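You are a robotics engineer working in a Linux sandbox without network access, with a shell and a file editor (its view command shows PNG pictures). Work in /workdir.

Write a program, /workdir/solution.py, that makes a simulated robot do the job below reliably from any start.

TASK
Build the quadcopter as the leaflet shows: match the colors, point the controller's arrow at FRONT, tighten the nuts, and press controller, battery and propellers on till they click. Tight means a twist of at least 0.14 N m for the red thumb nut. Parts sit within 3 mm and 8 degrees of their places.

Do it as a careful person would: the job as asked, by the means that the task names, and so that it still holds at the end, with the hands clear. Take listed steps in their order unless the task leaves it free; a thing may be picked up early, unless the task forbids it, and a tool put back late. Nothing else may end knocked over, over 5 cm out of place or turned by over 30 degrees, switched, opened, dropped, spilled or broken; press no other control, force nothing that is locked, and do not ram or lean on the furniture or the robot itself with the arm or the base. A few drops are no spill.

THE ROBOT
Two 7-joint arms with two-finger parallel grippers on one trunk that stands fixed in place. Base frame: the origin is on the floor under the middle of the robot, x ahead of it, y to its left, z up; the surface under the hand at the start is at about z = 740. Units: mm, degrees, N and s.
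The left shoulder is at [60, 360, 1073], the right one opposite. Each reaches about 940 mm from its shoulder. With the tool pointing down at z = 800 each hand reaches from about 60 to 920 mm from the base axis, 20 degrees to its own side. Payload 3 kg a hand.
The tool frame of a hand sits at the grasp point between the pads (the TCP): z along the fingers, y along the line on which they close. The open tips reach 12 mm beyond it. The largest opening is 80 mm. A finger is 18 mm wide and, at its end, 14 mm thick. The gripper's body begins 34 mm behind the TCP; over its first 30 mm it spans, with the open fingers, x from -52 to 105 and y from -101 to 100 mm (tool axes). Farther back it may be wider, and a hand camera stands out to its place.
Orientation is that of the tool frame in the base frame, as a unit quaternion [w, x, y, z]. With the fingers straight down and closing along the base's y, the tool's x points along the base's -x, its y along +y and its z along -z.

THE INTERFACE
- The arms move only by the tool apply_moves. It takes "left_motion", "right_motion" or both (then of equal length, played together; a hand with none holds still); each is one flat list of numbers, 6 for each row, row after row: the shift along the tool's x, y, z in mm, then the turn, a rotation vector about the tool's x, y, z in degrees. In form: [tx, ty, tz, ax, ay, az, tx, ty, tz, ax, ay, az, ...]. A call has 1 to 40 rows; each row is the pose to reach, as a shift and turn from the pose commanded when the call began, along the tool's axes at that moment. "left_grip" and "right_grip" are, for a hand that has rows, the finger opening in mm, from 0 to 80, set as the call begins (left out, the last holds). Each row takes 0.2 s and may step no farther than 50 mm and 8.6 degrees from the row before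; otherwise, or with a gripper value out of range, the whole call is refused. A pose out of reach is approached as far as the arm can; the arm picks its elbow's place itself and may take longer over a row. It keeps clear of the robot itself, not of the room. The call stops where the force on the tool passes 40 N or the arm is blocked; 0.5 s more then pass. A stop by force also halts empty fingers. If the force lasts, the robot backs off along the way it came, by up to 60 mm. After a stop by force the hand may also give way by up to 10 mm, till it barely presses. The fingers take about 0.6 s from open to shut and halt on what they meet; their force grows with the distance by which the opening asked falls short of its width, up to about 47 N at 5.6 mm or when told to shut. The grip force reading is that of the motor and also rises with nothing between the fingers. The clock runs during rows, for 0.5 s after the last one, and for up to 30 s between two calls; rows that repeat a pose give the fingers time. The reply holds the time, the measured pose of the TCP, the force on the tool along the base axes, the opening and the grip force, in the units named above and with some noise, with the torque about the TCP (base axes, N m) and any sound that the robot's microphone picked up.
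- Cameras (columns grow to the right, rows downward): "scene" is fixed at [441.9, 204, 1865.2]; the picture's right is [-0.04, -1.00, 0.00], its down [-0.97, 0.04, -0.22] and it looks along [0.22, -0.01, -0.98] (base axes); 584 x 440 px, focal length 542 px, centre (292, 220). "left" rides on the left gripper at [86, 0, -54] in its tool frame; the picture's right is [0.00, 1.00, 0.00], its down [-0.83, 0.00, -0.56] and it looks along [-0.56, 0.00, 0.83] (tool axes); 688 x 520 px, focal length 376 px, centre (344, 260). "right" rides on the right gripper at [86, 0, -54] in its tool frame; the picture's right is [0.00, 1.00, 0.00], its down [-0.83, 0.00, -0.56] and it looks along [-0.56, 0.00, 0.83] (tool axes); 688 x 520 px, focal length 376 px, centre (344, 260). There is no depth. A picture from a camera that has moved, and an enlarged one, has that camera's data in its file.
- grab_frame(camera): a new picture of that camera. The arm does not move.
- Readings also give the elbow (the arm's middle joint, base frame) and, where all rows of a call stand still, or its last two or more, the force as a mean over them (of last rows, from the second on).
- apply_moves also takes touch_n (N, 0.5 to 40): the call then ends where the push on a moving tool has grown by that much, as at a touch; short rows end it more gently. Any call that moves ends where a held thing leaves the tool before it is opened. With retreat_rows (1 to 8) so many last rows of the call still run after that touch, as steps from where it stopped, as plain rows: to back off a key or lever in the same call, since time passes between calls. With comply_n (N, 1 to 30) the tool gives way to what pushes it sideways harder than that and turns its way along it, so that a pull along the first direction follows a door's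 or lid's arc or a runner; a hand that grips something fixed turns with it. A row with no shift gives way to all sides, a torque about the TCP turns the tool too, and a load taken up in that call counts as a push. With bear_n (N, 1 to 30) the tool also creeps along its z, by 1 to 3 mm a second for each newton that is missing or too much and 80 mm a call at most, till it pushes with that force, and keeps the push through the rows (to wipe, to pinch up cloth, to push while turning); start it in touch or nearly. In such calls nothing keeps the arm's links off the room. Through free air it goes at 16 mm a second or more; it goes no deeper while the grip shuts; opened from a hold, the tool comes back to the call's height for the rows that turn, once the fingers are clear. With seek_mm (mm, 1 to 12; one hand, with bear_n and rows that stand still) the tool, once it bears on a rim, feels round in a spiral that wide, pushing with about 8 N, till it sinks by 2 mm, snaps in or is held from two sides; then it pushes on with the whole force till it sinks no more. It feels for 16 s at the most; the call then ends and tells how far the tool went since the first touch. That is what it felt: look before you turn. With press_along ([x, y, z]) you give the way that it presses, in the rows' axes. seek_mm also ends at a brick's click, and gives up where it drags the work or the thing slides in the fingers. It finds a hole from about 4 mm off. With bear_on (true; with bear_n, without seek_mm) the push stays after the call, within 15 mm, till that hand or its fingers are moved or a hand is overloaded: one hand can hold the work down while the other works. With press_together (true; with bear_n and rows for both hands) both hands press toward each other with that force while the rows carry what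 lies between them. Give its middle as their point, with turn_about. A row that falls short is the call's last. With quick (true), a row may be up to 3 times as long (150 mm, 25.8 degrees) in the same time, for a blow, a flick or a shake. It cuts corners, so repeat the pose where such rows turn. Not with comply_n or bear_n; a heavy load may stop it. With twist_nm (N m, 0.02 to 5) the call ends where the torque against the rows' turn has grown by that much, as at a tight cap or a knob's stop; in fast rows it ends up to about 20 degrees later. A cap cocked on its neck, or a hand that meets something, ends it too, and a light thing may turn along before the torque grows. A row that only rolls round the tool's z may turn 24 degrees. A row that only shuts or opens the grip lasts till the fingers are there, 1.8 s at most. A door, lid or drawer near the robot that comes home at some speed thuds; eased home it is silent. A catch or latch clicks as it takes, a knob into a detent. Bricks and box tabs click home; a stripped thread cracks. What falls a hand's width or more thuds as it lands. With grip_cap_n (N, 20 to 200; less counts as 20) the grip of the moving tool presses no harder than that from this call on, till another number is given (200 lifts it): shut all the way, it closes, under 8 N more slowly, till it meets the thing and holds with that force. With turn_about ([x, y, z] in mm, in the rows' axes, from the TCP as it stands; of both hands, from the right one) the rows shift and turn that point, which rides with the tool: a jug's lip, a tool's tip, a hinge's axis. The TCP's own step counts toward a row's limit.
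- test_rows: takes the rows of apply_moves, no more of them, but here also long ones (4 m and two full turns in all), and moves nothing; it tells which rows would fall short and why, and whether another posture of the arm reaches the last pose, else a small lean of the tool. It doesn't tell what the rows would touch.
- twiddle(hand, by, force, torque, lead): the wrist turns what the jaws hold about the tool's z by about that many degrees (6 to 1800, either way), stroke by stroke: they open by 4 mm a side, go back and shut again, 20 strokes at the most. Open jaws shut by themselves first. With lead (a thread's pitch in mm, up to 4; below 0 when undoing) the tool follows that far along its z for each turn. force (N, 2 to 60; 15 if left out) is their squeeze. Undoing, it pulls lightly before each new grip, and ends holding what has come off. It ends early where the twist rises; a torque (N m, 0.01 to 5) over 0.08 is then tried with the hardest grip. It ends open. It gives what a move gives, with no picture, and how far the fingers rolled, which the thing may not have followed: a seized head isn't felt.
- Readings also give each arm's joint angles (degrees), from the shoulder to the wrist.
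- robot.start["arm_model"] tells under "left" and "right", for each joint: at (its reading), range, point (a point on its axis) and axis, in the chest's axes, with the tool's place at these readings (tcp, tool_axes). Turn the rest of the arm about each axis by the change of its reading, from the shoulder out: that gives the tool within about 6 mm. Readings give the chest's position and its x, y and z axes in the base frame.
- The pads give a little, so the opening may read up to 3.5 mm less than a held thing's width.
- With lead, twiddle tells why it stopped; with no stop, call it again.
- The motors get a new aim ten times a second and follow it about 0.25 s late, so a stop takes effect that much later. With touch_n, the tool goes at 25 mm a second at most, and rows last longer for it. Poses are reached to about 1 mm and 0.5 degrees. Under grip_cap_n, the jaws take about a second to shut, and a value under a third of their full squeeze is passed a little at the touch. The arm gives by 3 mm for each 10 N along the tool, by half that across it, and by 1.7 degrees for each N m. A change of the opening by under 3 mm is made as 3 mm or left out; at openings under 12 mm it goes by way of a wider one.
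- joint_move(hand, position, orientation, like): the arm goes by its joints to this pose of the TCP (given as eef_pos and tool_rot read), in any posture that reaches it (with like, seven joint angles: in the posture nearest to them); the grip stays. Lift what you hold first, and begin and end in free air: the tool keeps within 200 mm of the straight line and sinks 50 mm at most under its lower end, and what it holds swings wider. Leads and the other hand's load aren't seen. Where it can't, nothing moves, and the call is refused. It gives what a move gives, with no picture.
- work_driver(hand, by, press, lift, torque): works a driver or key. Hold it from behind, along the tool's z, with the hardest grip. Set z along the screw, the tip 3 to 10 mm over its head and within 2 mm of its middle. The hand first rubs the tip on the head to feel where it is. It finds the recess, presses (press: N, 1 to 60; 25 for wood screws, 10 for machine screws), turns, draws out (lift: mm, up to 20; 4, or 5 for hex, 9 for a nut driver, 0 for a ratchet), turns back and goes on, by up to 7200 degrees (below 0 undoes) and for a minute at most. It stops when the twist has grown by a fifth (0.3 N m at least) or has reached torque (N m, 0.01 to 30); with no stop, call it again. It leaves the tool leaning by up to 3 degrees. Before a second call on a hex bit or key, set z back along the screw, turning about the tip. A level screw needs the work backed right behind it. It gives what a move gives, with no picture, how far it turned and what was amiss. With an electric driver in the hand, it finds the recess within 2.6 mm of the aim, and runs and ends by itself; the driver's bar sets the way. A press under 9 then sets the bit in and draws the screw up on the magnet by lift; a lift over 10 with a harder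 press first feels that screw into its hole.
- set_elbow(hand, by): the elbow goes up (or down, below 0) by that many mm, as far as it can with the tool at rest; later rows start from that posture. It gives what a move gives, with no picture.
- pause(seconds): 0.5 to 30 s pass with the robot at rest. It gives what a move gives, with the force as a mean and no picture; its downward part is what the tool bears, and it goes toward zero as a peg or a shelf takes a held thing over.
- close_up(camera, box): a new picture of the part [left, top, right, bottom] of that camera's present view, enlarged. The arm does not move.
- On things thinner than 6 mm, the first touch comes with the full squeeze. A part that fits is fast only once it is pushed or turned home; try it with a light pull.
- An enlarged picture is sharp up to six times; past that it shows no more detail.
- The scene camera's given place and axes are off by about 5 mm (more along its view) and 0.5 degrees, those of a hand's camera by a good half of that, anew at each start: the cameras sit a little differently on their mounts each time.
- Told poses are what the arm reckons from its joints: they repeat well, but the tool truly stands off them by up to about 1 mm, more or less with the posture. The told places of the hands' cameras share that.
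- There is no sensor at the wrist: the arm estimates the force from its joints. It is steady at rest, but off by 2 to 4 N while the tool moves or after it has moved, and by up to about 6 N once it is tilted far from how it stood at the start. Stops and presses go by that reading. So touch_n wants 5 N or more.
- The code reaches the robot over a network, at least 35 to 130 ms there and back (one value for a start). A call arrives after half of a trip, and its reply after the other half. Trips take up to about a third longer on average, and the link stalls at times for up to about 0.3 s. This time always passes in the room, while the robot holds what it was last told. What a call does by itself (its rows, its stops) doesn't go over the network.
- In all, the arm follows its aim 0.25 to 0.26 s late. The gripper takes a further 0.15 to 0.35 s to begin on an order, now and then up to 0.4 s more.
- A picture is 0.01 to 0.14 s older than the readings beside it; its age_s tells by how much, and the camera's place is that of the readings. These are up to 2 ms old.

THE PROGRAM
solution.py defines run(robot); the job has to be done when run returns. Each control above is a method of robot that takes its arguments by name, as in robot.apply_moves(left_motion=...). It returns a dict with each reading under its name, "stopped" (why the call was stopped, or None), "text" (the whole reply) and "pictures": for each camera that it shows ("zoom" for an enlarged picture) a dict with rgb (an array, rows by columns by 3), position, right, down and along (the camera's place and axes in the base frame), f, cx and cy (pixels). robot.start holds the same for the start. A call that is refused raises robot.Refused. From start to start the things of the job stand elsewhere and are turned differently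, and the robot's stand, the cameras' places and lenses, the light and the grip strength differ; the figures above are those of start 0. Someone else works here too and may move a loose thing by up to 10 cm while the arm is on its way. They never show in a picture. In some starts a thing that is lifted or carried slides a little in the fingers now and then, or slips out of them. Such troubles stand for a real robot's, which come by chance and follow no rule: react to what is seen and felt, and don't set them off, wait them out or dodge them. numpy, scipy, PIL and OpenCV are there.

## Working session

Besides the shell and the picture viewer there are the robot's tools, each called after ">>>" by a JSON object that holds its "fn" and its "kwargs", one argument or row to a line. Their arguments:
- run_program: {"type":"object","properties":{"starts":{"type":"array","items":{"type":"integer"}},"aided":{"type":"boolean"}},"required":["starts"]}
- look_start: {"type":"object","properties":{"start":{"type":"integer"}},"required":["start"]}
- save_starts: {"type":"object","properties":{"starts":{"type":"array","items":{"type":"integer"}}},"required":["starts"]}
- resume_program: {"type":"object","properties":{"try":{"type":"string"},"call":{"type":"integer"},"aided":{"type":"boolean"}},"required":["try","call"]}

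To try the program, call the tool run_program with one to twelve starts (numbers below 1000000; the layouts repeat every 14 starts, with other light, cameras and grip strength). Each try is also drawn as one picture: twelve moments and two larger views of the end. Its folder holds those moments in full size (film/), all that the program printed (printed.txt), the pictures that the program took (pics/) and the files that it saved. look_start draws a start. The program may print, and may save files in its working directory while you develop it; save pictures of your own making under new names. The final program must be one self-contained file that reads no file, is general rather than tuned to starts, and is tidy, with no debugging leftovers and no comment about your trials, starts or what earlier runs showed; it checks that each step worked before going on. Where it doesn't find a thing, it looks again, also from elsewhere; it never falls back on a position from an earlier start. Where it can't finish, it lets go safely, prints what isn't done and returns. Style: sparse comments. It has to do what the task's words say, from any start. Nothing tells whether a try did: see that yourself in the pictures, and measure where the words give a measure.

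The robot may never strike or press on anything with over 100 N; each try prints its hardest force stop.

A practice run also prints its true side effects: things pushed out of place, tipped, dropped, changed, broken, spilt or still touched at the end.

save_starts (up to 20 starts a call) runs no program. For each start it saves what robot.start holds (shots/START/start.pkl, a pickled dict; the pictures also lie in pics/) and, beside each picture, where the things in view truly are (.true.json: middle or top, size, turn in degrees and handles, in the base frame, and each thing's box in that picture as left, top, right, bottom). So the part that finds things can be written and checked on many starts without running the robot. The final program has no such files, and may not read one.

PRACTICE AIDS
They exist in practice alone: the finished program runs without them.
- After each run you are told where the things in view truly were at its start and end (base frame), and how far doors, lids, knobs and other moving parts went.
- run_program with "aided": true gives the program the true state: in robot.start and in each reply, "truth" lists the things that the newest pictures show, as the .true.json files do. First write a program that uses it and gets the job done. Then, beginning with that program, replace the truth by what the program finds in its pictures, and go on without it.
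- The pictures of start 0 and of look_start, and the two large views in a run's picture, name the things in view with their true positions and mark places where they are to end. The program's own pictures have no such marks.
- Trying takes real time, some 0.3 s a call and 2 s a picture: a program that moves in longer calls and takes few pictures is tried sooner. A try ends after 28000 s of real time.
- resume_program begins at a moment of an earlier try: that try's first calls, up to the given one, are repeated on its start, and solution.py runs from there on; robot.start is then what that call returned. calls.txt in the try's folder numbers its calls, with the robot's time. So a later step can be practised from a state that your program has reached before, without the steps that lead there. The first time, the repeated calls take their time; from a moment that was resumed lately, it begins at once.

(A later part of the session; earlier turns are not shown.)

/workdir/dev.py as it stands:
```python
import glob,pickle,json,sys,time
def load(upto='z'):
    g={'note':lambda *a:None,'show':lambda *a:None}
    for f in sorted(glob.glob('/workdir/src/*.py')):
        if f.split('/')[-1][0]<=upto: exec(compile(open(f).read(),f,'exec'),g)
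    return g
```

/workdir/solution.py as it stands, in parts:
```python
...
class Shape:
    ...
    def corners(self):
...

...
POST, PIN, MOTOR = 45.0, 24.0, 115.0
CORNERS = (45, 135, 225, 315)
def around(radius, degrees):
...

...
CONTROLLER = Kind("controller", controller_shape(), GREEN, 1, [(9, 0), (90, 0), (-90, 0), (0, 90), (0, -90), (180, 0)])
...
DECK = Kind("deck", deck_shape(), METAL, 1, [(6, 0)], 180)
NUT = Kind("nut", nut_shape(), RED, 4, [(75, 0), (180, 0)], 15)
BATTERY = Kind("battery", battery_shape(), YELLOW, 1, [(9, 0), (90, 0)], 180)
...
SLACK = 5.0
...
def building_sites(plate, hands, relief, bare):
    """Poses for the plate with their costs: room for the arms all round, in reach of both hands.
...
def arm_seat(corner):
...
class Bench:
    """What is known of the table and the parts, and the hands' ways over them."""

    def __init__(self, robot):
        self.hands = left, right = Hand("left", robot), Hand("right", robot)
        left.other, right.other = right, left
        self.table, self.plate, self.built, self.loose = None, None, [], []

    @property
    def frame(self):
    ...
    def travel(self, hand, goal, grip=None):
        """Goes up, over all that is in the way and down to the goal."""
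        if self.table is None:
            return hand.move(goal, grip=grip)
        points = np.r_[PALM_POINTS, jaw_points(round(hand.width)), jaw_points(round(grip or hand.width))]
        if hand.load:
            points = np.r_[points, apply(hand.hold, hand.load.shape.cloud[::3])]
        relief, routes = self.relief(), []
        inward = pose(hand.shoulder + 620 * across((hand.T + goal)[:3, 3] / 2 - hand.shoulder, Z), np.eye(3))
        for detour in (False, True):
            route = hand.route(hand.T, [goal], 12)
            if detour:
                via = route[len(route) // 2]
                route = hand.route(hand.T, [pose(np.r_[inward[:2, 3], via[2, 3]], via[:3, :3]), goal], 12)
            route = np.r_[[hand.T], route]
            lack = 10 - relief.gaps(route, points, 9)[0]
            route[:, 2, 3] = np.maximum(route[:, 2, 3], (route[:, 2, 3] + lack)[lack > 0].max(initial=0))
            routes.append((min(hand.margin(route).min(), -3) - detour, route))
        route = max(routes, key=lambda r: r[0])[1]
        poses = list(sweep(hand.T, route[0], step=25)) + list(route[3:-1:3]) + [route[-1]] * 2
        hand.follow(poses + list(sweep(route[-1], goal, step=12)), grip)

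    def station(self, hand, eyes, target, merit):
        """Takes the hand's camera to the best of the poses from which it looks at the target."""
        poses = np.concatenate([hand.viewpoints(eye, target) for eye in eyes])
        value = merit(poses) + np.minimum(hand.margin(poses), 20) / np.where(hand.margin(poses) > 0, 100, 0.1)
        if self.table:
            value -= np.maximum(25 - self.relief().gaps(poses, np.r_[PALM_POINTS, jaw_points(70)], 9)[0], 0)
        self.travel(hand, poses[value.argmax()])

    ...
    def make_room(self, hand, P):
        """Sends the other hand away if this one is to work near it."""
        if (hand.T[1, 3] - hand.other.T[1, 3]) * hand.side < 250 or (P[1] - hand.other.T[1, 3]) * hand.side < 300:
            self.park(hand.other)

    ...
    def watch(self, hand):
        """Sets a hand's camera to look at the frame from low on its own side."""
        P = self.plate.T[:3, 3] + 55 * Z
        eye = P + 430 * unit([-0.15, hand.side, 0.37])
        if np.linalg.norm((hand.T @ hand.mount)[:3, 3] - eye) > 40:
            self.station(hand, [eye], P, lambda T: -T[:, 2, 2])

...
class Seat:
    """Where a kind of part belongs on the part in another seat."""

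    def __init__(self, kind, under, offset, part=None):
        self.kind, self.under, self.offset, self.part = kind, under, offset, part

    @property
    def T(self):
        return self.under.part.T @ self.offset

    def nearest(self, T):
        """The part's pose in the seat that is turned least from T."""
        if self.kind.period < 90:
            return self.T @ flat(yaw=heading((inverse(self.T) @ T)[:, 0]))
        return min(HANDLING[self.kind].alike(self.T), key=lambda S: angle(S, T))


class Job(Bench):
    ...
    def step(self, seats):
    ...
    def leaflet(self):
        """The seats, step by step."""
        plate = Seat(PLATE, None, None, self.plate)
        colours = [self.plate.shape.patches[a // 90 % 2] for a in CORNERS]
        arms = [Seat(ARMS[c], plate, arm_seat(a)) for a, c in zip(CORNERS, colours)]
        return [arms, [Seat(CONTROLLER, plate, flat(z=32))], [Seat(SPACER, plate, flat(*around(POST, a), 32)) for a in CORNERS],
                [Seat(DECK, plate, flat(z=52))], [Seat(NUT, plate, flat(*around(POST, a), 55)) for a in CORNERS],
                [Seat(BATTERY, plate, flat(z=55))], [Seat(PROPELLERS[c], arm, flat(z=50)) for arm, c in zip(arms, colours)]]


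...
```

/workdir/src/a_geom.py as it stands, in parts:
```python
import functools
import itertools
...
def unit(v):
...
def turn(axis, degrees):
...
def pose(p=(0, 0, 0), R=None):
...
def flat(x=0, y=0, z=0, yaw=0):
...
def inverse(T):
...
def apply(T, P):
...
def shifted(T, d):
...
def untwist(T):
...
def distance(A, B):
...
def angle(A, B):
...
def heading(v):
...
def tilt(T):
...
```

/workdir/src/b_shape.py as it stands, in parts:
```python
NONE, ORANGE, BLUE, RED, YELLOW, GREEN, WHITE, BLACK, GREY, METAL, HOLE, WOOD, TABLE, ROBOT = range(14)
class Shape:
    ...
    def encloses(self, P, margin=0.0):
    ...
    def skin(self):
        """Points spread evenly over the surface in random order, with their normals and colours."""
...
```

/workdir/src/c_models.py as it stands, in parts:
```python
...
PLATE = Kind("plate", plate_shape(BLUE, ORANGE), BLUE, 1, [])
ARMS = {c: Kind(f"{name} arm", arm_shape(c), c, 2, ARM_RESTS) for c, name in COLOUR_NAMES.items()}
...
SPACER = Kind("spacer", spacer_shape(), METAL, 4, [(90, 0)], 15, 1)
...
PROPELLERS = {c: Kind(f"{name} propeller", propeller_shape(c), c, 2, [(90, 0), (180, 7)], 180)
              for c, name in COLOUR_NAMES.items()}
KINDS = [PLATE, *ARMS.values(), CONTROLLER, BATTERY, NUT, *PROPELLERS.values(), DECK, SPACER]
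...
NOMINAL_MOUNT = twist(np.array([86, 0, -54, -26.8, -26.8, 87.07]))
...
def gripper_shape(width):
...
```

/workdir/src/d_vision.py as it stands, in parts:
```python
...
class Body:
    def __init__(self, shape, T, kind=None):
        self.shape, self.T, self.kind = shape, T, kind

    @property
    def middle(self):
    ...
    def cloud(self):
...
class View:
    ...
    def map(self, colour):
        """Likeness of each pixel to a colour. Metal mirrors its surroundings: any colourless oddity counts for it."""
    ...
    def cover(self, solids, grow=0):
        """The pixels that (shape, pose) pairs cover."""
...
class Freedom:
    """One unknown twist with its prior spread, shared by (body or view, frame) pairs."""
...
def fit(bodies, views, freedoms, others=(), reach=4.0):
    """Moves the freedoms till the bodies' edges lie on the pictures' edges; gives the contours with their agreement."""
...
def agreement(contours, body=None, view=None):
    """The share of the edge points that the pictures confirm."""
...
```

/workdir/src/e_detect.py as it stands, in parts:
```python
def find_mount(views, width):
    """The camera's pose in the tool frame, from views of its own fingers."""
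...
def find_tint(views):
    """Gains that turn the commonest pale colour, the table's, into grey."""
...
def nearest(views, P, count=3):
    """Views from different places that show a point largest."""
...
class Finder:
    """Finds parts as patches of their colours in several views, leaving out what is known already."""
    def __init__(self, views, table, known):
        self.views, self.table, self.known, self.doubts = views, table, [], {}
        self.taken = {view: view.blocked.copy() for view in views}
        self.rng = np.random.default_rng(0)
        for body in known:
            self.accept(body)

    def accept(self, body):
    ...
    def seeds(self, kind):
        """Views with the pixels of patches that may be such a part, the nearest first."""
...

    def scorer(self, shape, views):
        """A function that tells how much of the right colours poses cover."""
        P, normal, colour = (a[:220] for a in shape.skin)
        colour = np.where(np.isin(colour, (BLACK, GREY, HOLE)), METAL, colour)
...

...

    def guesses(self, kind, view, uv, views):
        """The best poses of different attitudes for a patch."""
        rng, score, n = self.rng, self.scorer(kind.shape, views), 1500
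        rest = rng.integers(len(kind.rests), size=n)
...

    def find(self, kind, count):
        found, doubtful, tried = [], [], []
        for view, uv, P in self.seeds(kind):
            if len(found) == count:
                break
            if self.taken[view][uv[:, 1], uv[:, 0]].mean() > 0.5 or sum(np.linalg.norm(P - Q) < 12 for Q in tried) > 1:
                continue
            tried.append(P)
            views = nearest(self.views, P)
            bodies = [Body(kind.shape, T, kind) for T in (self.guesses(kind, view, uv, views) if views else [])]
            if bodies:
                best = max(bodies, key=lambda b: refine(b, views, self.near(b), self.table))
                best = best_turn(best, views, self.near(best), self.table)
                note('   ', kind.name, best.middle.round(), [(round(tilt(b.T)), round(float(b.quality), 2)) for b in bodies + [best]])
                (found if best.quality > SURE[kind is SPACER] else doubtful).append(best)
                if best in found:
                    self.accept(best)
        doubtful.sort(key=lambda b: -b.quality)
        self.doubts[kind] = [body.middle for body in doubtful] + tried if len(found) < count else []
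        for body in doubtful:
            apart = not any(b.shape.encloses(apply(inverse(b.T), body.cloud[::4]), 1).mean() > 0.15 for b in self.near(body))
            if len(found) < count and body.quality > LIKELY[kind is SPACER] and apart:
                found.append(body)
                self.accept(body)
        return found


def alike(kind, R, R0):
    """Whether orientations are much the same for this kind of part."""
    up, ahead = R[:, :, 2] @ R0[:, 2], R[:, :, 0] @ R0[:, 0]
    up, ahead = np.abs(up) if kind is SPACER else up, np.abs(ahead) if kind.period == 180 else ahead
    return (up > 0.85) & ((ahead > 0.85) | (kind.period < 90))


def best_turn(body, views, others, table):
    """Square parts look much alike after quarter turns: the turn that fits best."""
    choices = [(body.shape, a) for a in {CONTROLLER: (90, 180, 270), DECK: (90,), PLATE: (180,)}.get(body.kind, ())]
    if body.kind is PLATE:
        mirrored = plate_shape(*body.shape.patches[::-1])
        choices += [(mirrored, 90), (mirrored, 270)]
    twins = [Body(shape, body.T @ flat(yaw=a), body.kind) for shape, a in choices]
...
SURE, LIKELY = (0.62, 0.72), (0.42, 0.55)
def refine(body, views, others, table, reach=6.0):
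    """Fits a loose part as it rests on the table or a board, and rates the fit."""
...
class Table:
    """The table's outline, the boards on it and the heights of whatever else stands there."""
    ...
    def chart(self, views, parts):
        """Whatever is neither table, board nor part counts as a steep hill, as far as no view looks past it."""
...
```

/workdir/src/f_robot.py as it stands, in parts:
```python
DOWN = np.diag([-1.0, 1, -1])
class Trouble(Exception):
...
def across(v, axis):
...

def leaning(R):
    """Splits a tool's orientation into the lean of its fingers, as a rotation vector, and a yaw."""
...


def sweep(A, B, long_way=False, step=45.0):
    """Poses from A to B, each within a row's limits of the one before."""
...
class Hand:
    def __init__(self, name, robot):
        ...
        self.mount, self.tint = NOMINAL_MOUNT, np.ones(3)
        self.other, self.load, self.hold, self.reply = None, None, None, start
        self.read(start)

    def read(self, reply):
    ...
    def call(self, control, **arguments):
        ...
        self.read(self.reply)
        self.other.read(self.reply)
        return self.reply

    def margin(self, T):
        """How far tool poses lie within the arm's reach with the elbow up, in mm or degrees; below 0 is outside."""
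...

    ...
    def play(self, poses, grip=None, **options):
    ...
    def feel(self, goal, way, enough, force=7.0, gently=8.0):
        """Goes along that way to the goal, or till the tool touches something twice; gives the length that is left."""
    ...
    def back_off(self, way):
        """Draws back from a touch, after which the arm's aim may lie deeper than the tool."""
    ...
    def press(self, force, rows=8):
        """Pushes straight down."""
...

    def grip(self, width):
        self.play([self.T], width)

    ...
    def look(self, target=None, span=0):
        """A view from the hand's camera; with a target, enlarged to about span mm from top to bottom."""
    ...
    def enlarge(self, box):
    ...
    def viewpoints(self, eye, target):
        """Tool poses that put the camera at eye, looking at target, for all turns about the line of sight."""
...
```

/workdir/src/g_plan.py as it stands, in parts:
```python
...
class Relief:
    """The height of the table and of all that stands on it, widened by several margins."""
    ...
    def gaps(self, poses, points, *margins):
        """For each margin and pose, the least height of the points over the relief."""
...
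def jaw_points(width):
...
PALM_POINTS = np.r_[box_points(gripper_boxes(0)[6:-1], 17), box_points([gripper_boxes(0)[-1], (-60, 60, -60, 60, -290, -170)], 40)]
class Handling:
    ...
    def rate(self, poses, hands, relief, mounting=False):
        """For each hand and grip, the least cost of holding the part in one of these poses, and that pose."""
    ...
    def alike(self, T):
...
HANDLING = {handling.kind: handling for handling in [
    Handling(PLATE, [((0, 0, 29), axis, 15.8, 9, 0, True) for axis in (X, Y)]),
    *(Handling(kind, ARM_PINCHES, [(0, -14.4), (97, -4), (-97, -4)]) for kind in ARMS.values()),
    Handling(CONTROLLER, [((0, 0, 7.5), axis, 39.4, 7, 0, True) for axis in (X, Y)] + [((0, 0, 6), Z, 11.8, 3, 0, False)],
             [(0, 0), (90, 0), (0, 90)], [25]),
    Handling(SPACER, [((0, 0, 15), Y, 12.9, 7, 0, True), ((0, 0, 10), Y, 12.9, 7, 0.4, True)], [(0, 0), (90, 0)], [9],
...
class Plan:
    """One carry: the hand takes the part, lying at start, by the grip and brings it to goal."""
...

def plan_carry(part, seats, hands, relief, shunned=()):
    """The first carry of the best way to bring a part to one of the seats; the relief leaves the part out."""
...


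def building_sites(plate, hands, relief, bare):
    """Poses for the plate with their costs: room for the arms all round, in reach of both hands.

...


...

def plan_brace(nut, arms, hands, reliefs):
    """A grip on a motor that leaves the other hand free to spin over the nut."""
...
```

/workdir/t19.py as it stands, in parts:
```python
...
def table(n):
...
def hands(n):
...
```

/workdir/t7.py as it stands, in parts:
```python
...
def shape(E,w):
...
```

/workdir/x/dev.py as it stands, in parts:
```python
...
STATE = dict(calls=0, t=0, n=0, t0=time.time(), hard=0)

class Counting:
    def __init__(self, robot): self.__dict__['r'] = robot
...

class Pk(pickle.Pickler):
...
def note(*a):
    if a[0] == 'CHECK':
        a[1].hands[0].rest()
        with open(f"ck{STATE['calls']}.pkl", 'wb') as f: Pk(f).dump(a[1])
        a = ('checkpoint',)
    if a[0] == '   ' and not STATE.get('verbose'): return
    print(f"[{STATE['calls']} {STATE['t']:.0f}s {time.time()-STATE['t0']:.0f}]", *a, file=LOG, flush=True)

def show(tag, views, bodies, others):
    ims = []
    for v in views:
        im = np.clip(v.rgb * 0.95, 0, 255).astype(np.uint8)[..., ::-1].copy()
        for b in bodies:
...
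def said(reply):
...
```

```bash
cd /workdir && cp -r src src_v1 && python3 - <<'E'
import re
def sub(path, old, new, count=1):
    s = open(path).read()
    assert old in s, (path, old)
    open(path, 'w').write(s.replace(old, new, count))

# vision / detect
sub('src/d_vision.py', """        self.shape, self.T, self.kind = shape, T, kind
""", """        self.shape, self.T, self.kind = shape, T, kind
        self.quality, self.examined = 0.0, False
""")
sub('src/e_detect.py', "self.views, self.table, self.known, self.doubts = views, table, [], {}", "self.views, self.table, self.known = views, table, []")
sub('src/e_detect.py', '''    def scorer(self, shape, views):
        """A function that tells how much of the right colours poses cover."""
        P, normal, colour = (a[:220] for a in shape.skin)''', '''    def scorer(self, skin, views):
        """A function that tells how much of the right colours poses cover."""
        P, normal, colour = (a[:220] for a in skin)''')
sub('src/e_detect.py', "self.scorer(kind.shape, views), 1500", "self.scorer(kind.shape.skin, views), 1500")
s = open('src/e_detect.py').read()
a, b = s.index("    def find(self, kind, count):"), s.index("def alike(kind")
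s = s[:a] + '''    def find(self, kind, count):
        found, doubtful, tried = [], [], []
        for view, uv, P in self.seeds(kind) if count else []:
            if self.taken[view][uv[:, 1], uv[:, 0]].mean() > 0.5 or sum(n for Q, n in tried if np.linalg.norm(P - Q) < 25) > 1:
                continue
            views = nearest(self.views, P)
            bodies = [Body(kind.shape, T, kind) for T in (self.guesses(kind, view, uv, views) if views else [])]
            if bodies:
                best = max(bodies, key=lambda b: refine(b, views, self.near(b), self.table))
                best = best_turn(best, views, self.near(best), self.table)
                note('   ', kind.name, best.middle.round(), [(round(tilt(b.T)), round(float(b.quality), 2)) for b in bodies + [best]])
                if best.quality > SURE[kind is SPACER]:
                    found.append(best)
                    self.accept(best)
                else:
                    doubtful.append(best)
                    tried.append((P, 1 + (best.quality < 0.15)))
            if len(found) == count:
                break
        for body in sorted(doubtful, key=lambda b: -b.quality):
            apart = not any(b.shape.encloses(apply(inverse(b.T), body.cloud[::4]), 1).mean() > 0.15 for b in self.near(body))
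            if len(found) < count and body.quality > LIKELY[kind is SPACER] and apart:
                found.append(body)
                self.accept(body)
        return found

    def follow(self, bodies):
        """The shift and turn on the table that brings a group of bodies onto their colours."""
        centre = pose(bodies[0].T[:3, 3])
        skins = [(apply(inverse(centre) @ b.T, b.shape.skin[0]), b.shape.skin[1] @ b.T[:3, :3].T, b.shape.skin[2]) for b in bodies]
        P, normal, colour = map(np.concatenate, zip(*skins))
        chance = np.where(colour < WHITE, 1, 0.2) * (normal[:, 2] > -0.5)
        i = self.rng.choice(len(P), 220, p=chance / chance.sum())
        score, best = self.scorer((P[i], normal[i], colour[i]), self.views), np.zeros((1, 3))
        for spread, n in [(1, 5000), (0.3, 1000), (0.1, 500), (0.04, 300), (0.02, 300)]:
            D = np.r_[best, best[self.rng.integers(len(best), size=n)] + spread * self.rng.uniform(-1, 1, (n, 3)) * [120, 120, 45]]
            R = Rotation.from_rotvec(np.radians(D[:, 2:]) * Z).as_matrix()
            best = D[np.argsort(-score(R, centre[:3, 3] + D * [1, 1, 0]))[:10]]
        return centre @ flat(*best[0, :2], 0, best[0, 2]) @ inverse(centre)


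''' + s[b:]
open('src/e_detect.py', 'w').write(s)

# robot
sub('src/f_robot.py', """        self.other, self.load, self.hold, self.reply = None, None, None, start
""", """        self.other, self.load, self.hold, self.plan, self.heard = None, None, None, None, ""
        self.reply = start
""")
sub('src/f_robot.py', """        self.other.read(self.reply)
""", """        self.other.read(self.reply)
        self.heard += str(self.reply.get("heard", ""))
        note('SAID', self.reply)
""")
sub('src/f_robot.py', """    def grip(self, width):""", '''    def shove(self):
        """Pushes straight down till the robot's own force limit ends it."""
        self.play([shifted(self.T, -s * Z) for s in np.arange(2.5, 30, 2.5)])

    def roll(self, start, degrees, grip=None):
        """Sets the fingers, then rolls about the tool's z from the start."""
        steps = np.linspace(0, degrees, int(abs(degrees) / 23.9) + 2)
        stopped = self.play([self.T] + [start @ flat(yaw=a) for a in steps], grip)
        if stopped:
            raise Trouble(f"the {self.name} hand was stopped: {stopped}")

    def twist(self, steps=8):
        """The mean torque against short rolls of 8 degrees."""
        readings = []
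        for _ in range(steps):
            self.play([self.T @ flat(yaw=8)])
            readings.append(-self.T[:3, 2] @ self.reply[self.name + "_wrist_torque"])
        return np.mean(readings[1:])

    def grip(self, width):''')

# plan
s = open('src/g_plan.py').read()
a, b = s.index("def plan_carry("), s.index("def building_sites")
s = s[:a] + '''def plan_carry(part, seats, hands, relief, shunned=(), staged=True):
    """The first carry of the best way to bring a part to one of the seats; the relief leaves the part out."""
    handling = HANDLING[part.kind]
    G, width, effort, _ = handling.grips
    take, start = handling.rate(handling.alike(part.T), hands, relief)
    for tried in shunned:
        if tried.part.kind is part.kind and distance(tried.start, part.T) < 15:
            apart = np.linalg.norm((start[0] @ G - tried.start @ tried.grip)[:, :3] * [20, 20, 20, 1], axis=(1, 2))
            take[hands.index(tried.hand)] += 2.0 * (apart < 14)
    direct, seat = handling.rate([T for S in seats for T in handling.alike(S) if T[2, 2] > 0], hands, relief, True)
    onward, goal = direct, seat
    stops = handling.stops(hands, relief) if staged and np.isfinite(take).any() else []
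    for _ in range(3 * bool(stops)):
        put, place, again = stops
        via = put + (again + effort + onward).min((1, 2))[:, None, None] + 3
        onward = np.minimum(direct, via.min(0))
        chosen = np.take_along_axis(place, via.argmin(0)[None, ..., None, None], 0)[0]
        goal = np.where((onward < direct)[..., None, None], chosen, seat)
    total = take + effort + onward
    h, g = np.unravel_index(total.argmin(), total.shape)
    return Plan(part, start[h, g], hands[h], G[g], width[g], goal[h, g], onward[h, g] == direct[h, g], total[h, g])


''' + s[b:]
a = s.index("def plan_brace(")
s = s[:a] + '''def spinning(hand, seat):
    """The pose over a nut's seat from which the hand can roll farthest, and how far."""
    poses = np.array([pose(seat[:3, 3] + 23 * Z, turn(Z, -a) @ DOWN) for a in range(0, 360, 6)])
    free = np.tile(hand.margin(poses) > 2, 2)
    runs = [np.append(free[i:i + 48], False).argmin() for i in range(len(poses))]
    return poses[np.argmax(runs)], 6 * (max(runs) - 1)


def plan_brace(seats, arms, hands, reliefs):
    """A grip on a motor that leaves the other hand free to spin over nuts, and which of the seats these are."""
    best = np.inf, None, None
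    ranges = [np.array([spinning(hand.other, seat)[1] for seat in seats]) for hand in hands]
    for arm, relief in zip(arms, reliefs):
        handling = HANDLING[arm.kind]
        G, width, effort, _ = handling.grips
        cost = handling.rate([arm.T], hands, relief)[0] + effort
        for h, g in np.argwhere(np.isfinite(cost) & (width > 25)):
            P = apply(arm.T @ G[g], PALM_POINTS) - np.array(seats)[:, None, :3, 3]
            room = (np.linalg.norm(P[..., :2], axis=2) - np.where(P[..., 2] > 45, 107, 60)).min(1)
            free = (room > 12) & (ranges[h] > 120)
            if free.any():
                crossing = max(-hands[h].side * (P[free, :, 1].mean() - 60 * hands[h].side), 0) / 40
                total = cost[h, g] + crossing + max(45 - room[free].min(), 0) / 8 - 1.5 * free.sum() - ranges[h][free].min() / 100
                best = min(best, (total, Plan(arm, arm.T, hands[h], G[g], width[g], arm.T, False, total), free), key=lambda b: b[0])
    return best[1:]
'''
open('src/g_plan.py', 'w').write(s)
E
cat > src/h_scene.py <<'E'
class Bench:
    """What is known of the table and the parts, and the hands' ways over them."""

    def __init__(self, robot):
        self.hands = left, right = Hand("left", robot), Hand("right", robot)
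        left.other, right.other = right, left
        self.table, self.plate, self.built, self.loose = None, None, [], []
        self.surveys, self.bracing = 0, None

    @property
    def frame(self):
        return [self.plate] + self.built if self.plate else []

    def relief(self, *without):
        held = [hand.load for hand in self.hands]
        brace = [Body(gripper_shape(round(hand.width)), hand.T) for hand in self.hands if hand is self.bracing]
        return Relief(self.table, [b for b in self.frame + self.loose if b not in without and b not in held] + brace)

    def near(self, body):
        return [b for b in self.frame + self.loose if b is not body and np.linalg.norm(b.middle - body.middle) < 150]

    def travel(self, hand, goal, grip=None):
        """Goes up, over all that is in the way and down to the goal."""
        if self.table is None:
            return hand.move(goal, grip=grip)
        points = np.r_[PALM_POINTS, jaw_points(round(hand.width)), jaw_points(round(grip or hand.width))]
        if hand.load:
            points = np.r_[points, apply(hand.hold, hand.load.shape.cloud[::3])]
        relief, routes = self.relief(), []
        inward = pose(hand.shoulder + 620 * across((hand.T + goal)[:3, 3] / 2 - hand.shoulder, Z), np.eye(3))
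        for detour in (False, True):
            route = hand.route(hand.T, [goal], 12)
            if detour:
                via = route[len(route) // 2]
                route = hand.route(hand.T, [pose(np.r_[inward[:2, 3], via[2, 3]], via[:3, :3]), goal], 12)
            route = np.r_[[hand.T], route]
            lack = 10 - relief.gaps(route, points, 9)[0]
            route[:, 2, 3] = np.maximum(route[:, 2, 3], (route[:, 2, 3] + lack)[lack > 0].max(initial=0))
            routes.append((min(hand.margin(route).min(), -3) - detour, route))
        route = max(routes, key=lambda r: r[0])[1]
        poses = list(sweep(hand.T, route[0], step=25)) + list(route[3:-1:3]) + [route[-1]] * 2
        hand.follow(poses + list(sweep(route[-1], goal, step=12)), grip)

    def station(self, hand, eyes, target, merit):
        """Takes the hand's camera to the best of the poses from which it looks at the target."""
        poses = np.concatenate([hand.viewpoints(eye, target) for eye in eyes])
        value = merit(poses) + np.minimum(hand.margin(poses), 20) / np.where(hand.margin(poses) > 0, 100, 0.1)
        if self.table:
            value -= np.maximum(25 - self.relief().gaps(poses, np.r_[PALM_POINTS, jaw_points(70)], 9)[0], 0)
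        self.travel(hand, poses[value.argmax()], 80)

    def park(self, hand):
        goal = pose((470, 480 * hand.side, 1060), DOWN)
        if distance(hand.T, goal) > 20:
            self.travel(hand, goal)

    def make_room(self, hand, P):
        """Sends the other hand away if this one is to work near it."""
        if (hand.T[1, 3] - hand.other.T[1, 3]) * hand.side < 250 or (P[1] - hand.other.T[1, 3]) * hand.side < 300:
            self.park(hand.other)

    def watch(self, hand):
        """Sets a hand's camera to look at the frame from low on its own side."""
        P = self.plate.T[:3, 3] + 55 * Z
        eye = P + 430 * unit([-0.15, hand.side, 0.37])
        if np.linalg.norm((hand.T @ hand.mount)[:3, 3] - eye) > 40:
            self.make_room(hand, eye)
            self.station(hand, [eye], P, lambda T: -T[:, 2, 2])

    def overview(self):
        """Wide and enlarged views of the table from above, from other places each time."""
        wide, close, fingers = [], [], {}
        dx, dy = [(0, 0), (-50, 45), (25, -45)][self.surveys % 3]
        self.surveys += 1
        for hand, places in zip(self.hands, [(80, 300, 520), (-500, -290, -80)]):
            self.make_room(hand, (735, 0))
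            for y in np.add(places, dy):
                self.station(hand, [(735 + dx, y, 1150)], (715, y, 740), lambda T: T[:, 0, 0])
                wide.append(hand.look())
                close.append(hand.look((740, y, 750), 310))
            if self.table is None:
                h, w = hand.lens["rgb"].shape[:2]
                fingers[hand] = [hand.enlarge((x, h / 2, x + w / 2, h)) for x in (0, w / 2)]
        if self.table is None:
            self.calibrate(wide, fingers)
        return renewed(wide), renewed(close)

    def calibrate(self, wide, fingers):
        for hand in self.hands:
            hand.tint = find_tint([view for view in wide if view.hand is hand])
            hand.mount, quality = find_mount(renewed(fingers[hand]), hand.width)
            note('mount', hand.name, untwist(inverse(NOMINAL_MOUNT) @ hand.mount).round(1), round(quality, 2))
        self.table = Table(renewed(wide), 740.0)
        self.table.calibrate(renewed(wide + [hand.first_view for hand in self.hands]))

    def lacking(self, kind):
        return kind.count - sum(body.kind is kind for body in self.frame + self.loose)

    def add(self, bodies):
        for body in bodies:
            if body.kind is PLATE:
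                self.plate = body
            else:
                self.loose.append(body)

    def survey(self):
        """Looks the table over and finds the frame and the loose parts anew."""
        wide, close = self.overview()
        views = wide + close
        if self.built:
            self.register(nearest(wide, self.plate.middle, 2))
        else:
            self.plate = None
        self.loose = [body for body in self.loose if nearest(views, body.middle) and SURE[body.kind is SPACER]
                      < refine(body, nearest(views, body.middle), self.near(body), self.table)]
        finder = Finder(views, self.table, self.frame + self.loose)
        for kind in KINDS:
            self.add(finder.find(kind, self.lacking(kind)))
        self.table.chart(wide, self.frame + self.loose)
        for kind in KINDS:
            visited = []
            for *_, P in finder.seeds(kind) if self.lacking(kind) else []:
                if self.lacking(kind) and len(visited) < 3 and all(np.linalg.norm(P - Q) > 80 for Q in visited):
                    visited.append(P)
                    self.examine(kind, P)
                    self.table.chart(wide, self.frame + self.loose)
        note('survey', [(b.kind.name[:8], round(float(b.quality), 2), round(tilt(b.T))) for b in self.loose if b.quality < 0.62 or tilt(b.T) > 30], [k.name for k in KINDS if self.lacking(k)])
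        show('survey', wide[1:5], self.frame + self.loose, [])

    def examine(self, kind, P, former=None):
        """Looks for a part near a place from close by, and forgets what was formerly taken for it."""
        hand = self.hands[int(P[1] < 0)]
        self.make_room(hand, P)
        back, views = across(hand.shoulder - P, Z), []
        for a in (-50, 50):
            eyes = [P + 260 * (turn(Z, a) @ back * np.sin(b) + Z * np.cos(b)) for b in (0.4, 0.6, 0.8)]
            self.station(hand, eyes, P, lambda T: -T[:, 2, 2])
            views.append(hand.look(P, 210))
        self.plate = None if former is self.plate else self.plate
        self.loose = [body for body in self.loose if body is not former]
        found = Finder(views, self.table, self.frame + self.loose).find(kind, 1)
        note('examine', kind.name, P.round(), [(b.middle.round(), round(float(b.quality), 2), round(tilt(b.T))) for b in found])
        show('exam', views, found, [])
        for body in found:
            body.examined = True
        self.add(found)

    def register(self, views, part=None, pivot=None, spread=None):
        """Fits the frame to views, of which the first sets the base; a part may move about a pivot by that spread.

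        Gives the share of the part's edges that the views confirm.
        """
        group = [body for body in self.frame if body is not part]
        frame = [body for body in group if body.kind not in PROPELLERS.values()]
        parts = [part] * bool(part)
        others = [b for b in self.loose + group if b not in frame + parts and distance(b.T, self.plate.T) < 250]

        def whole(mm):
            return Freedom([mm, mm, 0.8, 0.2, 0.2, mm / 2], [(body, self.plate.T) for body in group])

        def camera(view, mm):
            return Freedom([mm, mm, mm, 0.1, 0.1, 0.1], [(view, pose(self.plate.T[:3, 3]))])

        before = [body.T for body in group]
        if agreement(fit(frame, views[:1], [whole(2.5)], others + parts, 6)) < 0.5:
            move = Finder(views, self.table, parts).follow(group)
            for body in group:
                body.T = move @ body.T
            quality = agreement(fit(frame, views[:1], [whole(2.5)], others + parts, 6))
            note('follow', untwist(inverse(before[0]) @ self.plate.T).round(1), round(quality, 2))
            if quality < 0.45:
                show('lost', views, frame + parts, others)
                for body, T in zip(group, before):
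                    body.T = T
                raise Trouble("the frame is not where it was")
        for view in views[1:]:
            fit(frame, [view], [camera(view, 2)], others + parts, 6)
        freedoms = [whole(1)] + [camera(view, 1) for view in views[1:]]
        freedoms += [Freedom([0.2, 0.2, 0.2, 0.2, 0.2, 1.2], [(body, body.T @ pose(-80 * X))])
                     for body in frame if body.kind in ARMS.values()]
        if part:
            settle(part, views, pivot, spread, others + frame)
            freedoms.append(Freedom(0.6 * np.array(spread), [(part, pivot)]))
        contours = fit(frame + parts, views, freedoms, others, 2)
        show('reg', views, frame + parts, others)
        note('  reg', [round(float(agreement([c for c in contours if c.body is not part], None, v)), 2) for v in views], [round(float(agreement(contours, part, v)), 2) for v in views if part], untwist(inverse(before[0]) @ self.plate.T).round(1))
        return agreement(contours, part)


def renewed(views):
    """The same pictures under the cameras' present calibration."""
    return [view.hand.view(view.picture, view) for view in views]


def settle(part, views, pivot, spread, others):
    """Fits a part that may have moved about a pivot, casting wider if need be; gives its agreement."""
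    start, results = part.T, []
    for share, reach in [(1, 5), (3.5, 15)]:
        part.T = start
        results.append((agreement(fit([part], views, [Freedom(share * np.array(spread), [(part, pivot)])], others, reach)), part.T))
        if results[0][0] > 0.62:
            break
    quality, part.T = max(results, key=lambda result: result[0])
    return quality
E
python3 - <<'E'
s=open('/workdir/src/f_robot.py').read()
s=s.replace("""        self.reply = start
        self.read(start)
""","""        self.reply = start
        self.read(start)
        self.first_view = None
""")
open('/workdir/src/f_robot.py','w').write(s)
s=open('/workdir/src/h_scene.py').read()
s=s.replace("""        self.table, self.plate, self.built, self.loose = None, None, [], []
""","""        self.first_views = [hand.view(hand.lens) for hand in self.hands]
        self.table, self.plate, self.built, self.loose = None, None, [], []
""").replace("renewed(wide + [hand.first_view for hand in self.hands])","renewed(wide + self.first_views)")
open('/workdir/src/h_scene.py','w').write(s)
s=open('/workdir/src/f_robot.py').read()
s=s.replace("        self.first_view = None\n","")
open('/workdir/src/f_robot.py','w').write(s)
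E
grep -n "heard" -r runs/013_start5/*.txt | head -3
```

```text
runs/013_start5/dev.txt:11:[163 343s 109] press 30 [ 0.53 -0.51  1.19 -0.04 -0.62 -0.33] [-13.7   8.5  30.8] ['heard: snap']
```

```bash
cd /workdir && cat > src/i_job.py <<'E'
HOVER = 55.0
IN_HAND = [2, 0.4, 1.5, 0.5, 2, 0.5]
PUSH_FITS = [CONTROLLER, BATTERY, *PROPELLERS.values()]
# Heights over its seat at which a part enters its guide, and up to which it may rest there before it is made fast.
HEIGHTS = {**dict.fromkeys(ARMS.values(), (41, 0)), CONTROLLER: (7, 2.6), SPACER: (33, 0), DECK: (13, 0), NUT: (10, 6),
           BATTERY: (9, 3), **dict.fromkeys(PROPELLERS.values(), (9, 3))}


class Seat:
    """Where a kind of part belongs on the part in another seat."""

    def __init__(self, kind, under, offset, part=None):
        self.kind, self.under, self.offset, self.part, self.done = kind, under, offset, part, False

    @property
    def T(self):
        return self.under.part.T @ self.offset

    def nearest(self, T):
        """The part's pose in the seat that is turned least from T."""
        if self.kind.period < 90:
            return self.T @ flat(yaw=heading((inverse(self.T) @ T)[:, 0]))
        return min(HANDLING[self.kind].alike(self.T), key=lambda S: angle(S, T))

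    def offset_of(self, part):
        """How far the part's middle is from where it belongs."""
        return part.middle - apply(self.nearest(part.T), part.shape.middle)


def leaflet(plate):
    """The seats, step by step."""
    base = Seat(PLATE, None, None, plate)
    colours = [plate.shape.patches[a // 90 % 2] for a in CORNERS]
    arms = [Seat(ARMS[c], base, arm_seat(a)) for a, c in zip(CORNERS, colours)]
    return [arms, [Seat(CONTROLLER, base, flat(z=32))], [Seat(SPACER, base, flat(*around(POST, a), 32)) for a in CORNERS],
            [Seat(DECK, base, flat(z=52))], [Seat(NUT, base, flat(*around(POST, a), 55)) for a in CORNERS],
            [Seat(BATTERY, base, flat(z=55))], [Seat(PROPELLERS[c], arm, flat(z=50)) for arm, c in zip(arms, colours)]]


class Job(Bench):
    def __init__(self, robot):
        super().__init__(robot)
        self.steps, self.shunned, self.stale, self.plate_moves = [], [], True, 0

    def hover(self, plan):
        grasp = plan.start @ plan.grip
        plan.hand.plan = plan
        self.make_room(plan.hand, grasp[:3, 3])
        self.travel(plan.hand, shifted(grasp, HOVER * rising(grasp)), 80)

    def grasp(self, plan):
        hand, grasp = plan.hand, plan.part.T @ plan.grip
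        hand.move(shifted(grasp, (HOVER - 10) * rising(grasp)), grip=plan.width + 2 * SLACK, step=8)
        if hand.feel(grasp, -rising(grasp), 2.5) > 2.5:
            raise Trouble(f"the fingers met something on their way to the {plan.part.kind.name}")
        hand.grip(0)
        note('  grip', hand.width, plan.width, untwist(inverse(grasp) @ hand.T).round(1))
        if not -4.5 < hand.width - plan.width < 2:
            raise Trouble(f"the {plan.part.kind.name} is not in the fingers as it should be")

    def relocate(self, part, views):
        """Finds a loose part again in near views, also if it has been moved."""
        if refine(part, views, self.near(part), self.table) < SURE[part.kind is SPACER]:
            known = [body for body in self.frame + self.loose if body is not part]
            for body in Finder(views, self.table, known).find(part.kind, 1):
                if body.quality > part.quality + 0.1:
                    part.T, part.shape, part.quality, part.examined = body.T, body.shape, body.quality, False
        if part.kind is CONTROLLER:
            part.T = best_turn(part, views, self.near(part), self.table).T
        show('pick', views, [part], self.near(part))
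        if part.quality < LIKELY[part.kind is SPACER] - 0.05:
            raise Trouble(f"the {part.kind.name} is not where it was")

    def pick(self, plan):
        """Takes the part up, unless it lies otherwise than the plan has it."""
        hand, part = plan.hand, plan.part
        self.hover(plan)
        part.T = plan.start
        self.relocate(part, [hand.look()])
        if part.kind.period < 90:
            part.T = part.T @ flat(yaw=heading((inverse(part.T) @ plan.start)[:, 0]))
        note('  pick', part.kind.name, round(part.quality, 2), untwist(inverse(plan.start) @ part.T).round(1))
        if distance(part.T @ plan.grip, plan.start @ plan.grip) > 5 or angle(part.T, plan.start) > 8:
            return False
        self.grasp(plan)
        slip = untwist(inverse(hand.T) @ part.T @ plan.grip) * [1, 0, 1, 0, 1, 0]  # the pads square the rest
        hand.load, hand.hold = part, twist(slip) @ inverse(plan.grip)
        hand.move(shifted(hand.T, 20 * rising(hand.T)), step=8)
        return True

    def release(self, hand):
        hand.load = None
        hand.grip(hand.width + 2 * SLACK + 1)
        hand.back_off(HOVER * rising(hand.T))

    def put(self, hand, goal):
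        """Sets the held part down."""
        part = hand.load
        self.make_room(hand, goal[:3, 3])
        self.travel(hand, shifted(goal, 22 * Z) @ inverse(hand.hold))
        views = [hand.look()]
        if settle(part, views, hand.T @ pose(6 * Z), IN_HAND, self.near(part)) > 0.4:
            note('  hold', untwist(inverse(hand.hold) @ inverse(hand.T) @ part.T).round(1))
            hand.hold = inverse(hand.T) @ part.T
        show('put', views, [part], self.near(part))
        hand.move(shifted(goal, 14 * Z) @ inverse(hand.hold), step=8)
        left = hand.feel(shifted(goal, -Z) @ inverse(hand.hold), -Z, 3, 5)
        note('  put', round(left, 1), hand.force, round(tilt(goal)))
        self.release(hand)
        part.quality, part.examined = 0.0, False

    def pair(self, hand, seat):
        """Views of a seat from the working hand and from the watching one."""
        return [hand.look(), hand.other.look(0.6 * seat.T[:3, 3] + 0.4 * self.plate.T[:3, 3] + 35 * Z, 160)]

    def sight(self, hand, views):
        """Finds the frame, and how the part sits in the fingers."""
        part, before = hand.load, hand.hold
        if self.register(views, part, hand.T @ pose(6 * Z), IN_HAND) < 0.35:
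            raise Trouble(f"the {part.kind.name} has shifted in the fingers")
        hand.hold = inverse(hand.T) @ part.T
        note('  hold', untwist(inverse(before) @ hand.hold).round(1))

    def insert(self, hand, seat):
        part, (entry, rest) = hand.load, HEIGHTS[seat.kind]

        def aim(height):
            return shifted(seat.nearest(part.T), height * Z) @ inverse(hand.hold)

        self.watch(hand.other)
        self.travel(hand, shifted(hand.plan.goal, (entry + 22) * Z) @ inverse(hand.hold))
        self.sight(hand, [hand.look()])
        for _ in range(7):
            self.travel(hand, aim(entry + 9))
            self.sight(hand, self.pair(hand, seat))
            if distance(aim(entry + 9), hand.T) > 3.5 or angle(aim(0), hand.T) > 2.5:
                continue
            hand.heard = ""
            for height in (5.5, 2):
                hand.move(aim(entry + height))
            if hand.feel(aim(max(entry - 4, rest - 2.5)), -Z, 1.5, 6) < 3 and entry - 4 > rest:
                hand.feel(aim(rest - 2.5), -Z, 4)
            note('  in', untwist(inverse(seat.nearest(part.T)) @ part.T).round(2), hand.force)
            if seat.offset_of(part)[2] < rest + 1.6:
                return
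            hand.back_off((entry + 9 - seat.offset_of(part)[2]) * Z)
        raise Trouble(f"the {part.kind.name} does not go in")

    def click(self, hand, seat):
        """Presses the held part home; if the grip won't do, with the fingertips."""
        part = hand.load
        for force in (15, 30):
            if not hand.clicked:
                hand.press(force)
                note('  press', force, seat.offset_of(part).round(2), hand.force, hand.heard)
        self.release(hand)
        for _ in range(2):
            if not hand.clicked:
                self.register([hand.look()])
                top = pose(seat.T[:3, 3] + (part.shape.corners[:, 2].max() + 12) * Z, hand.T[:3, :3])
                hand.move(shifted(top, 20 * Z), grip=0, step=8)
                hand.feel(top, -Z, 5)
                hand.shove()
                note('  shove', (hand.T - top)[:3, 3].round(1), hand.force, hand.heard)
                hand.back_off(HOVER * Z)
                hand.grip(60)

    def mount(self, hand, seat):
        part, rest = hand.load, HEIGHTS[seat.kind][1] * (seat.kind is NUT)
        self.insert(hand, seat)
        if part.kind in PUSH_FITS:
            self.click(hand, seat)
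        else:
            self.release(hand)
        part.T = shifted(seat.nearest(part.T), rest * Z)
        quality = self.register(self.pair(hand, seat), part, pose(part.middle), [1, 1, 1.5, 1, 1, 1.5])
        off, turned = np.linalg.norm(seat.offset_of(part) - rest * Z), angle(seat.nearest(part.T), part.T)
        note('  check', round(quality, 2), seat.offset_of(part).round(1), round(turned, 1))
        seen = quality > 0.35 and off < 2.5 and turned < 6
        if not (hand.clicked if part.kind in PUSH_FITS else seen):
            raise Trouble(f"the {part.kind.name} is not seated")
        self.loose.remove(part)
        self.built.append(part)
        part.T = shifted(seat.nearest(part.T), rest * Z)
        seat.part, seat.done = part, part.kind is not NUT

    def is_clear(self, seat, part):
        """Whether no other loose part lies where this one is to go."""
        P = apply(seat.T, seat.kind.shape.cloud[::3])
        return not any(body.shape.encloses(apply(inverse(body.T), P * [1, 1, 0] + body.middle * Z), 4).any()
                       for body in self.loose if body is not part and seat.kind in ARMS.values())

    def carry(self, seats):
        """Brings one part to an empty seat, or to where it can be taken better."""
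        parts = [part for part in self.loose if any(seat.kind is part.kind for seat in seats)]
        for part in parts:
            if part.quality < SURE[part.kind is SPACER] and not part.examined:
                return self.examine(part.kind, part.middle, part)
        if not parts:
            raise Trouble(f"no {seats[0].kind.name} was found")
        for staged in (False, True):
            plans = []
            for part in parts:
                goals = [seat.T for seat in seats if seat.kind is part.kind and self.is_clear(seat, part)]
                if goals:
                    plans.append(plan_carry(part, goals, self.hands, self.relief(part), self.shunned, staged))
            plan = min(plans, key=lambda plan: plan.cost, default=None)
            if plan and plan.cost < 4:
                break
        if not plan or np.isinf(plan.cost):
            raise Trouble(f"no way was found to take the {parts[0].kind.name}")
        note('plan', plan.part.kind.name, plan.hand.name, round(plan.cost, 1), plan.final, plan.part.middle.round(), round(tilt(plan.start)), plan.width, 'tilts', round(180 - tilt(plan.start @ plan.grip)), round(180 - tilt(plan.goal @ plan.grip)))
        if not self.pick(plan):
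            return
        if plan.final:
            self.mount(plan.hand, min(seats, key=lambda seat: distance(seat.T, plan.goal)))
        else:
            self.put(plan.hand, plan.goal)

    def move_plate(self):
        """Takes the plate to a better place to build, if there is one."""
        arms = [body for body in self.loose if body.kind in ARMS.values()]
        places, cost = building_sites(self.plate, self.hands, self.relief(self.plate), self.relief(self.plate, *arms))
        note('site', cost[0].round(1), cost.min().round(1), places[cost.argmin()][:2, 3])
        if cost[0] <= cost.min() + 0.5 + 3 * self.plate_moves or self.plate_moves > 2:
            return False
        goals = [places[cost.argmin()] @ flat(yaw=a) for a in range(0, 360, 90)]
        plan = plan_carry(self.plate, goals, self.hands, self.relief(self.plate), self.shunned, False)
        if np.isfinite(plan.cost) and self.pick(plan):
            self.put(plan.hand, plan.goal)
            self.plate_moves += 1
        return np.isfinite(plan.cost)

    def nut_height(self, hand, seat):
        nut = seat.part
        if self.register([hand.look(), hand.other.look()], nut, nut.T, [0.3, 0.3, 2.5, 1, 1, 0]) < 0.3:
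            self.built.remove(nut)
            seat.part = None
            raise Trouble("a nut is not on its post")
        note('  nut', seat.offset_of(nut).round(1))
        return seat.offset_of(nut)[2]

    def screw(self, hand, seat):
        """Turns a nut stroke by stroke till it resists so much that the pads slip on it."""
        start, stroke = spinning(hand, seat.T)
        self.travel(hand, shifted(start, HOVER * Z), 80)
        free = 360 * self.nut_height(hand, seat) - 650
        start = pose(seat.T[:3, 3] + 23 * Z, start[:3, :3])
        idle = hand.twist()
        hand.move(shifted(start, 30 * Z), grip=32)
        if hand.feel(start, -Z, 2.5) > 2.5:
            raise Trouble("the fingers met something on their way to a nut")
        for turned in range(0, 3600, stroke):
            tested = turned > free
            if tested:
                hand.grip(0)
                seat.done = hand.twist() - idle > 0.11
            hand.roll(hand.T, 30 if seat.done else stroke - 64 * tested, 0)
            note('  turn', turned, stroke, round(idle, 2), seat.done, hand.width, hand.force, hand.other.force)
            if abs(hand.width - 21) > 3:
                raise Trouble("a nut is not in the fingers as it should be")
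            if seat.done:
                break
            hand.roll(start @ flat(yaw=stroke), -stroke, 32)
        self.release(hand)
        seat.part.T = seat.nearest(seat.part.T)
        seat.done &= self.nut_height(hand, seat) < 1.5
        if not seat.done:
            raise Trouble("a nut has not come tight")

    def tighten(self, seats):
        """Tightens nuts while the other hand holds the frame by a motor."""
        arms = [seat.part for seat in self.steps[0]]
        plan, free = plan_brace([seat.T for seat in seats], arms, self.hands, [self.relief(arm) for arm in arms])
        if plan is None:
            raise Trouble("no way was found to hold the frame")
        note('brace', plan.hand.name, round(plan.cost, 1), free, (plan.start @ plan.grip)[:3, 2:].T.round(2))
        self.park(plan.hand.other)
        self.hover(plan)
        self.register([plan.hand.look()])
        self.grasp(plan)
        self.bracing = plan.hand
        for seat in itertools.compress(seats, free):
            self.screw(plan.hand.other, seat)
            note('CHECK', self)
        self.park(plan.hand.other)
        self.bracing = None
        self.release(plan.hand)

    def advance(self):
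        """Does the next thing that the leaflet asks for."""
        if self.stale:
            self.survey()
            self.stale = False
        elif self.plate is None:
            raise Trouble("the belly plate was not found")
        elif not self.built and not self.plate.examined:
            self.examine(PLATE, self.plate.middle, self.plate)
        elif self.built or not self.move_plate():
            self.steps = self.steps if self.built else leaflet(self.plate)
            seats = next(seats for seats in self.steps if not all(seat.done for seat in seats))
            empty = [seat for seat in seats if seat.part is None]
            if empty:
                self.carry(empty)
            else:
                self.tighten([seat for seat in seats if not seat.done])

    def let_go(self):
        """Sets down what the hands hold and lifts them clear."""
        for hand in sorted(self.hands, key=lambda hand: hand is self.bracing):
            hand.rest()
            if hand.load and hand.width < hand.plan.width - 5:
                hand.load = None
            try:
                if hand.load:
                    self.put(hand, hand.plan.start)
            except Trouble:
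                hand.feel(shifted(hand.T, -170 * Z), -Z, 0)
            if hand.load or hand.T[2, 3] < 900:
                with contextlib.suppress(Trouble):
                    self.release(hand)
        self.bracing = None

    def undone(self):
        if not self.steps:
            return ["everything"]
        return [seat.kind.name for seats in self.steps for seat in seats if not seat.done]

    def build(self):
        troubles = 0
        for _ in range(150):
            left = self.undone()
            if not left or troubles > 6:
                break
            try:
                self.advance()
            except Trouble as trouble:
                print("Trouble:", trouble)
                note('TROUBLE', trouble)
                self.shunned += [hand.plan for hand in self.hands if hand.plan]
                self.let_go()
                self.stale, troubles = True, troubles + 1
            troubles *= len(self.undone()) == len(left)
            for hand in self.hands:
                hand.plan = None
            note('CHECK', self)


def run(robot):
    job = Job(robot)
    try:
        job.build()
    finally:
        job.let_go()
        for hand in job.hands:
            with contextlib.suppress(Trouble):
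                job.park(hand)
        print("Not done: " + ", ".join(job.undone()) if job.undone() else "The quadcopter is built.")
E
python3 - <<'E'
def sub(path, old, new, count=1):
    s = open(path).read()
    assert old in s, (path, old)
    open(path, 'w').write(s.replace(old, new, count))
sub('/workdir/src/a_geom.py', "import functools", "import contextlib\nimport functools")
sub('/workdir/src/f_robot.py', "def leaning(R):", '''def rising(T):
    """The steepest way up along which a tool's pads slide without touching what is between them."""
    return across(Z, T[:3, 1])


def leaning(R):''')
sub('/workdir/src/f_robot.py', "    def margin(self, T):", '''    @property
    def clicked(self):
        return "snap" in self.heard or "click" in self.heard

    def margin(self, T):''')
sub('/workdir/src/f_robot.py', """        return np.mean(readings[1:])""", """        note('   twist', np.round(readings, 2))
        return np.mean(readings[1:])""")
sub('/workdir/x/dev.py', """    if a[0] == 'CHECK':
        a[1].hands[0].rest()
        with open(f"ck{STATE['calls']}.pkl", 'wb') as f: Pk(f).dump(a[1])
        a = ('checkpoint',)
""", """    if a[0] == 'CHECK':
        a[1].hands[0].rest()
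        a[1].first_views = []
        with open(f"ck{STATE['calls']}.pkl", 'wb') as f: Pk(f).dump(a[1])
        if STATE.get('until') and STATE['until'](a[1]): raise Done()
        return
    if a[0] == 'SAID':
        x = [l for l in said(a[1]) if 'changed by as much' not in l and 'truth' not in l]
        if not x: return
        a = ('   said', x)
""")
sub('/workdir/x/dev.py', "class Counting:", "class Done(Exception): pass\n\nclass Counting:")
sub('/workdir/x/dev.py', """{time.time()-STATE['t0']:.0f}]""", """{time.time()-STATE['t0']:.0f} c{time.process_time():.0f}]""")
E
cat > x/full.py <<'E'
_run = run
def run(robot):
    import traceback, resource
    STATE['until'] = UNTIL
    try: _run(Counting(robot))
    except Done: pass
    except Exception: note(traceback.format_exc())
    note('END mem', resource.getrusage(resource.RUSAGE_SELF).ru_maxrss // 1024)
E
echo "UNTIL = lambda job: len(job.built) >= 4" > x/arms.py; echo "UNTIL = None" > x/all.py
cat build.py; python3 build.py x/dev.py x/full.py x/arms.py; python3 -m pyflakes solution.py 2>&1 | head
```

```text
"""python3 build.py [extra.py ...]: concatenates src (+ extras) into solution.py; without extras, dev lines (note/show) are stripped"""
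import glob,sys,re
parts=[open(f).read().strip('\n') for f in sorted(glob.glob('/workdir/src/*.py'))+sys.argv[1:]]
s='\n\n\n'.join(parts)+'\n'
if not sys.argv[1:]: s=re.sub(r'(?m)^ *(note|show)\(.*\n','',s)
open('/workdir/solution.py','w').write(s)
python3.13: No module named pyflakes
```

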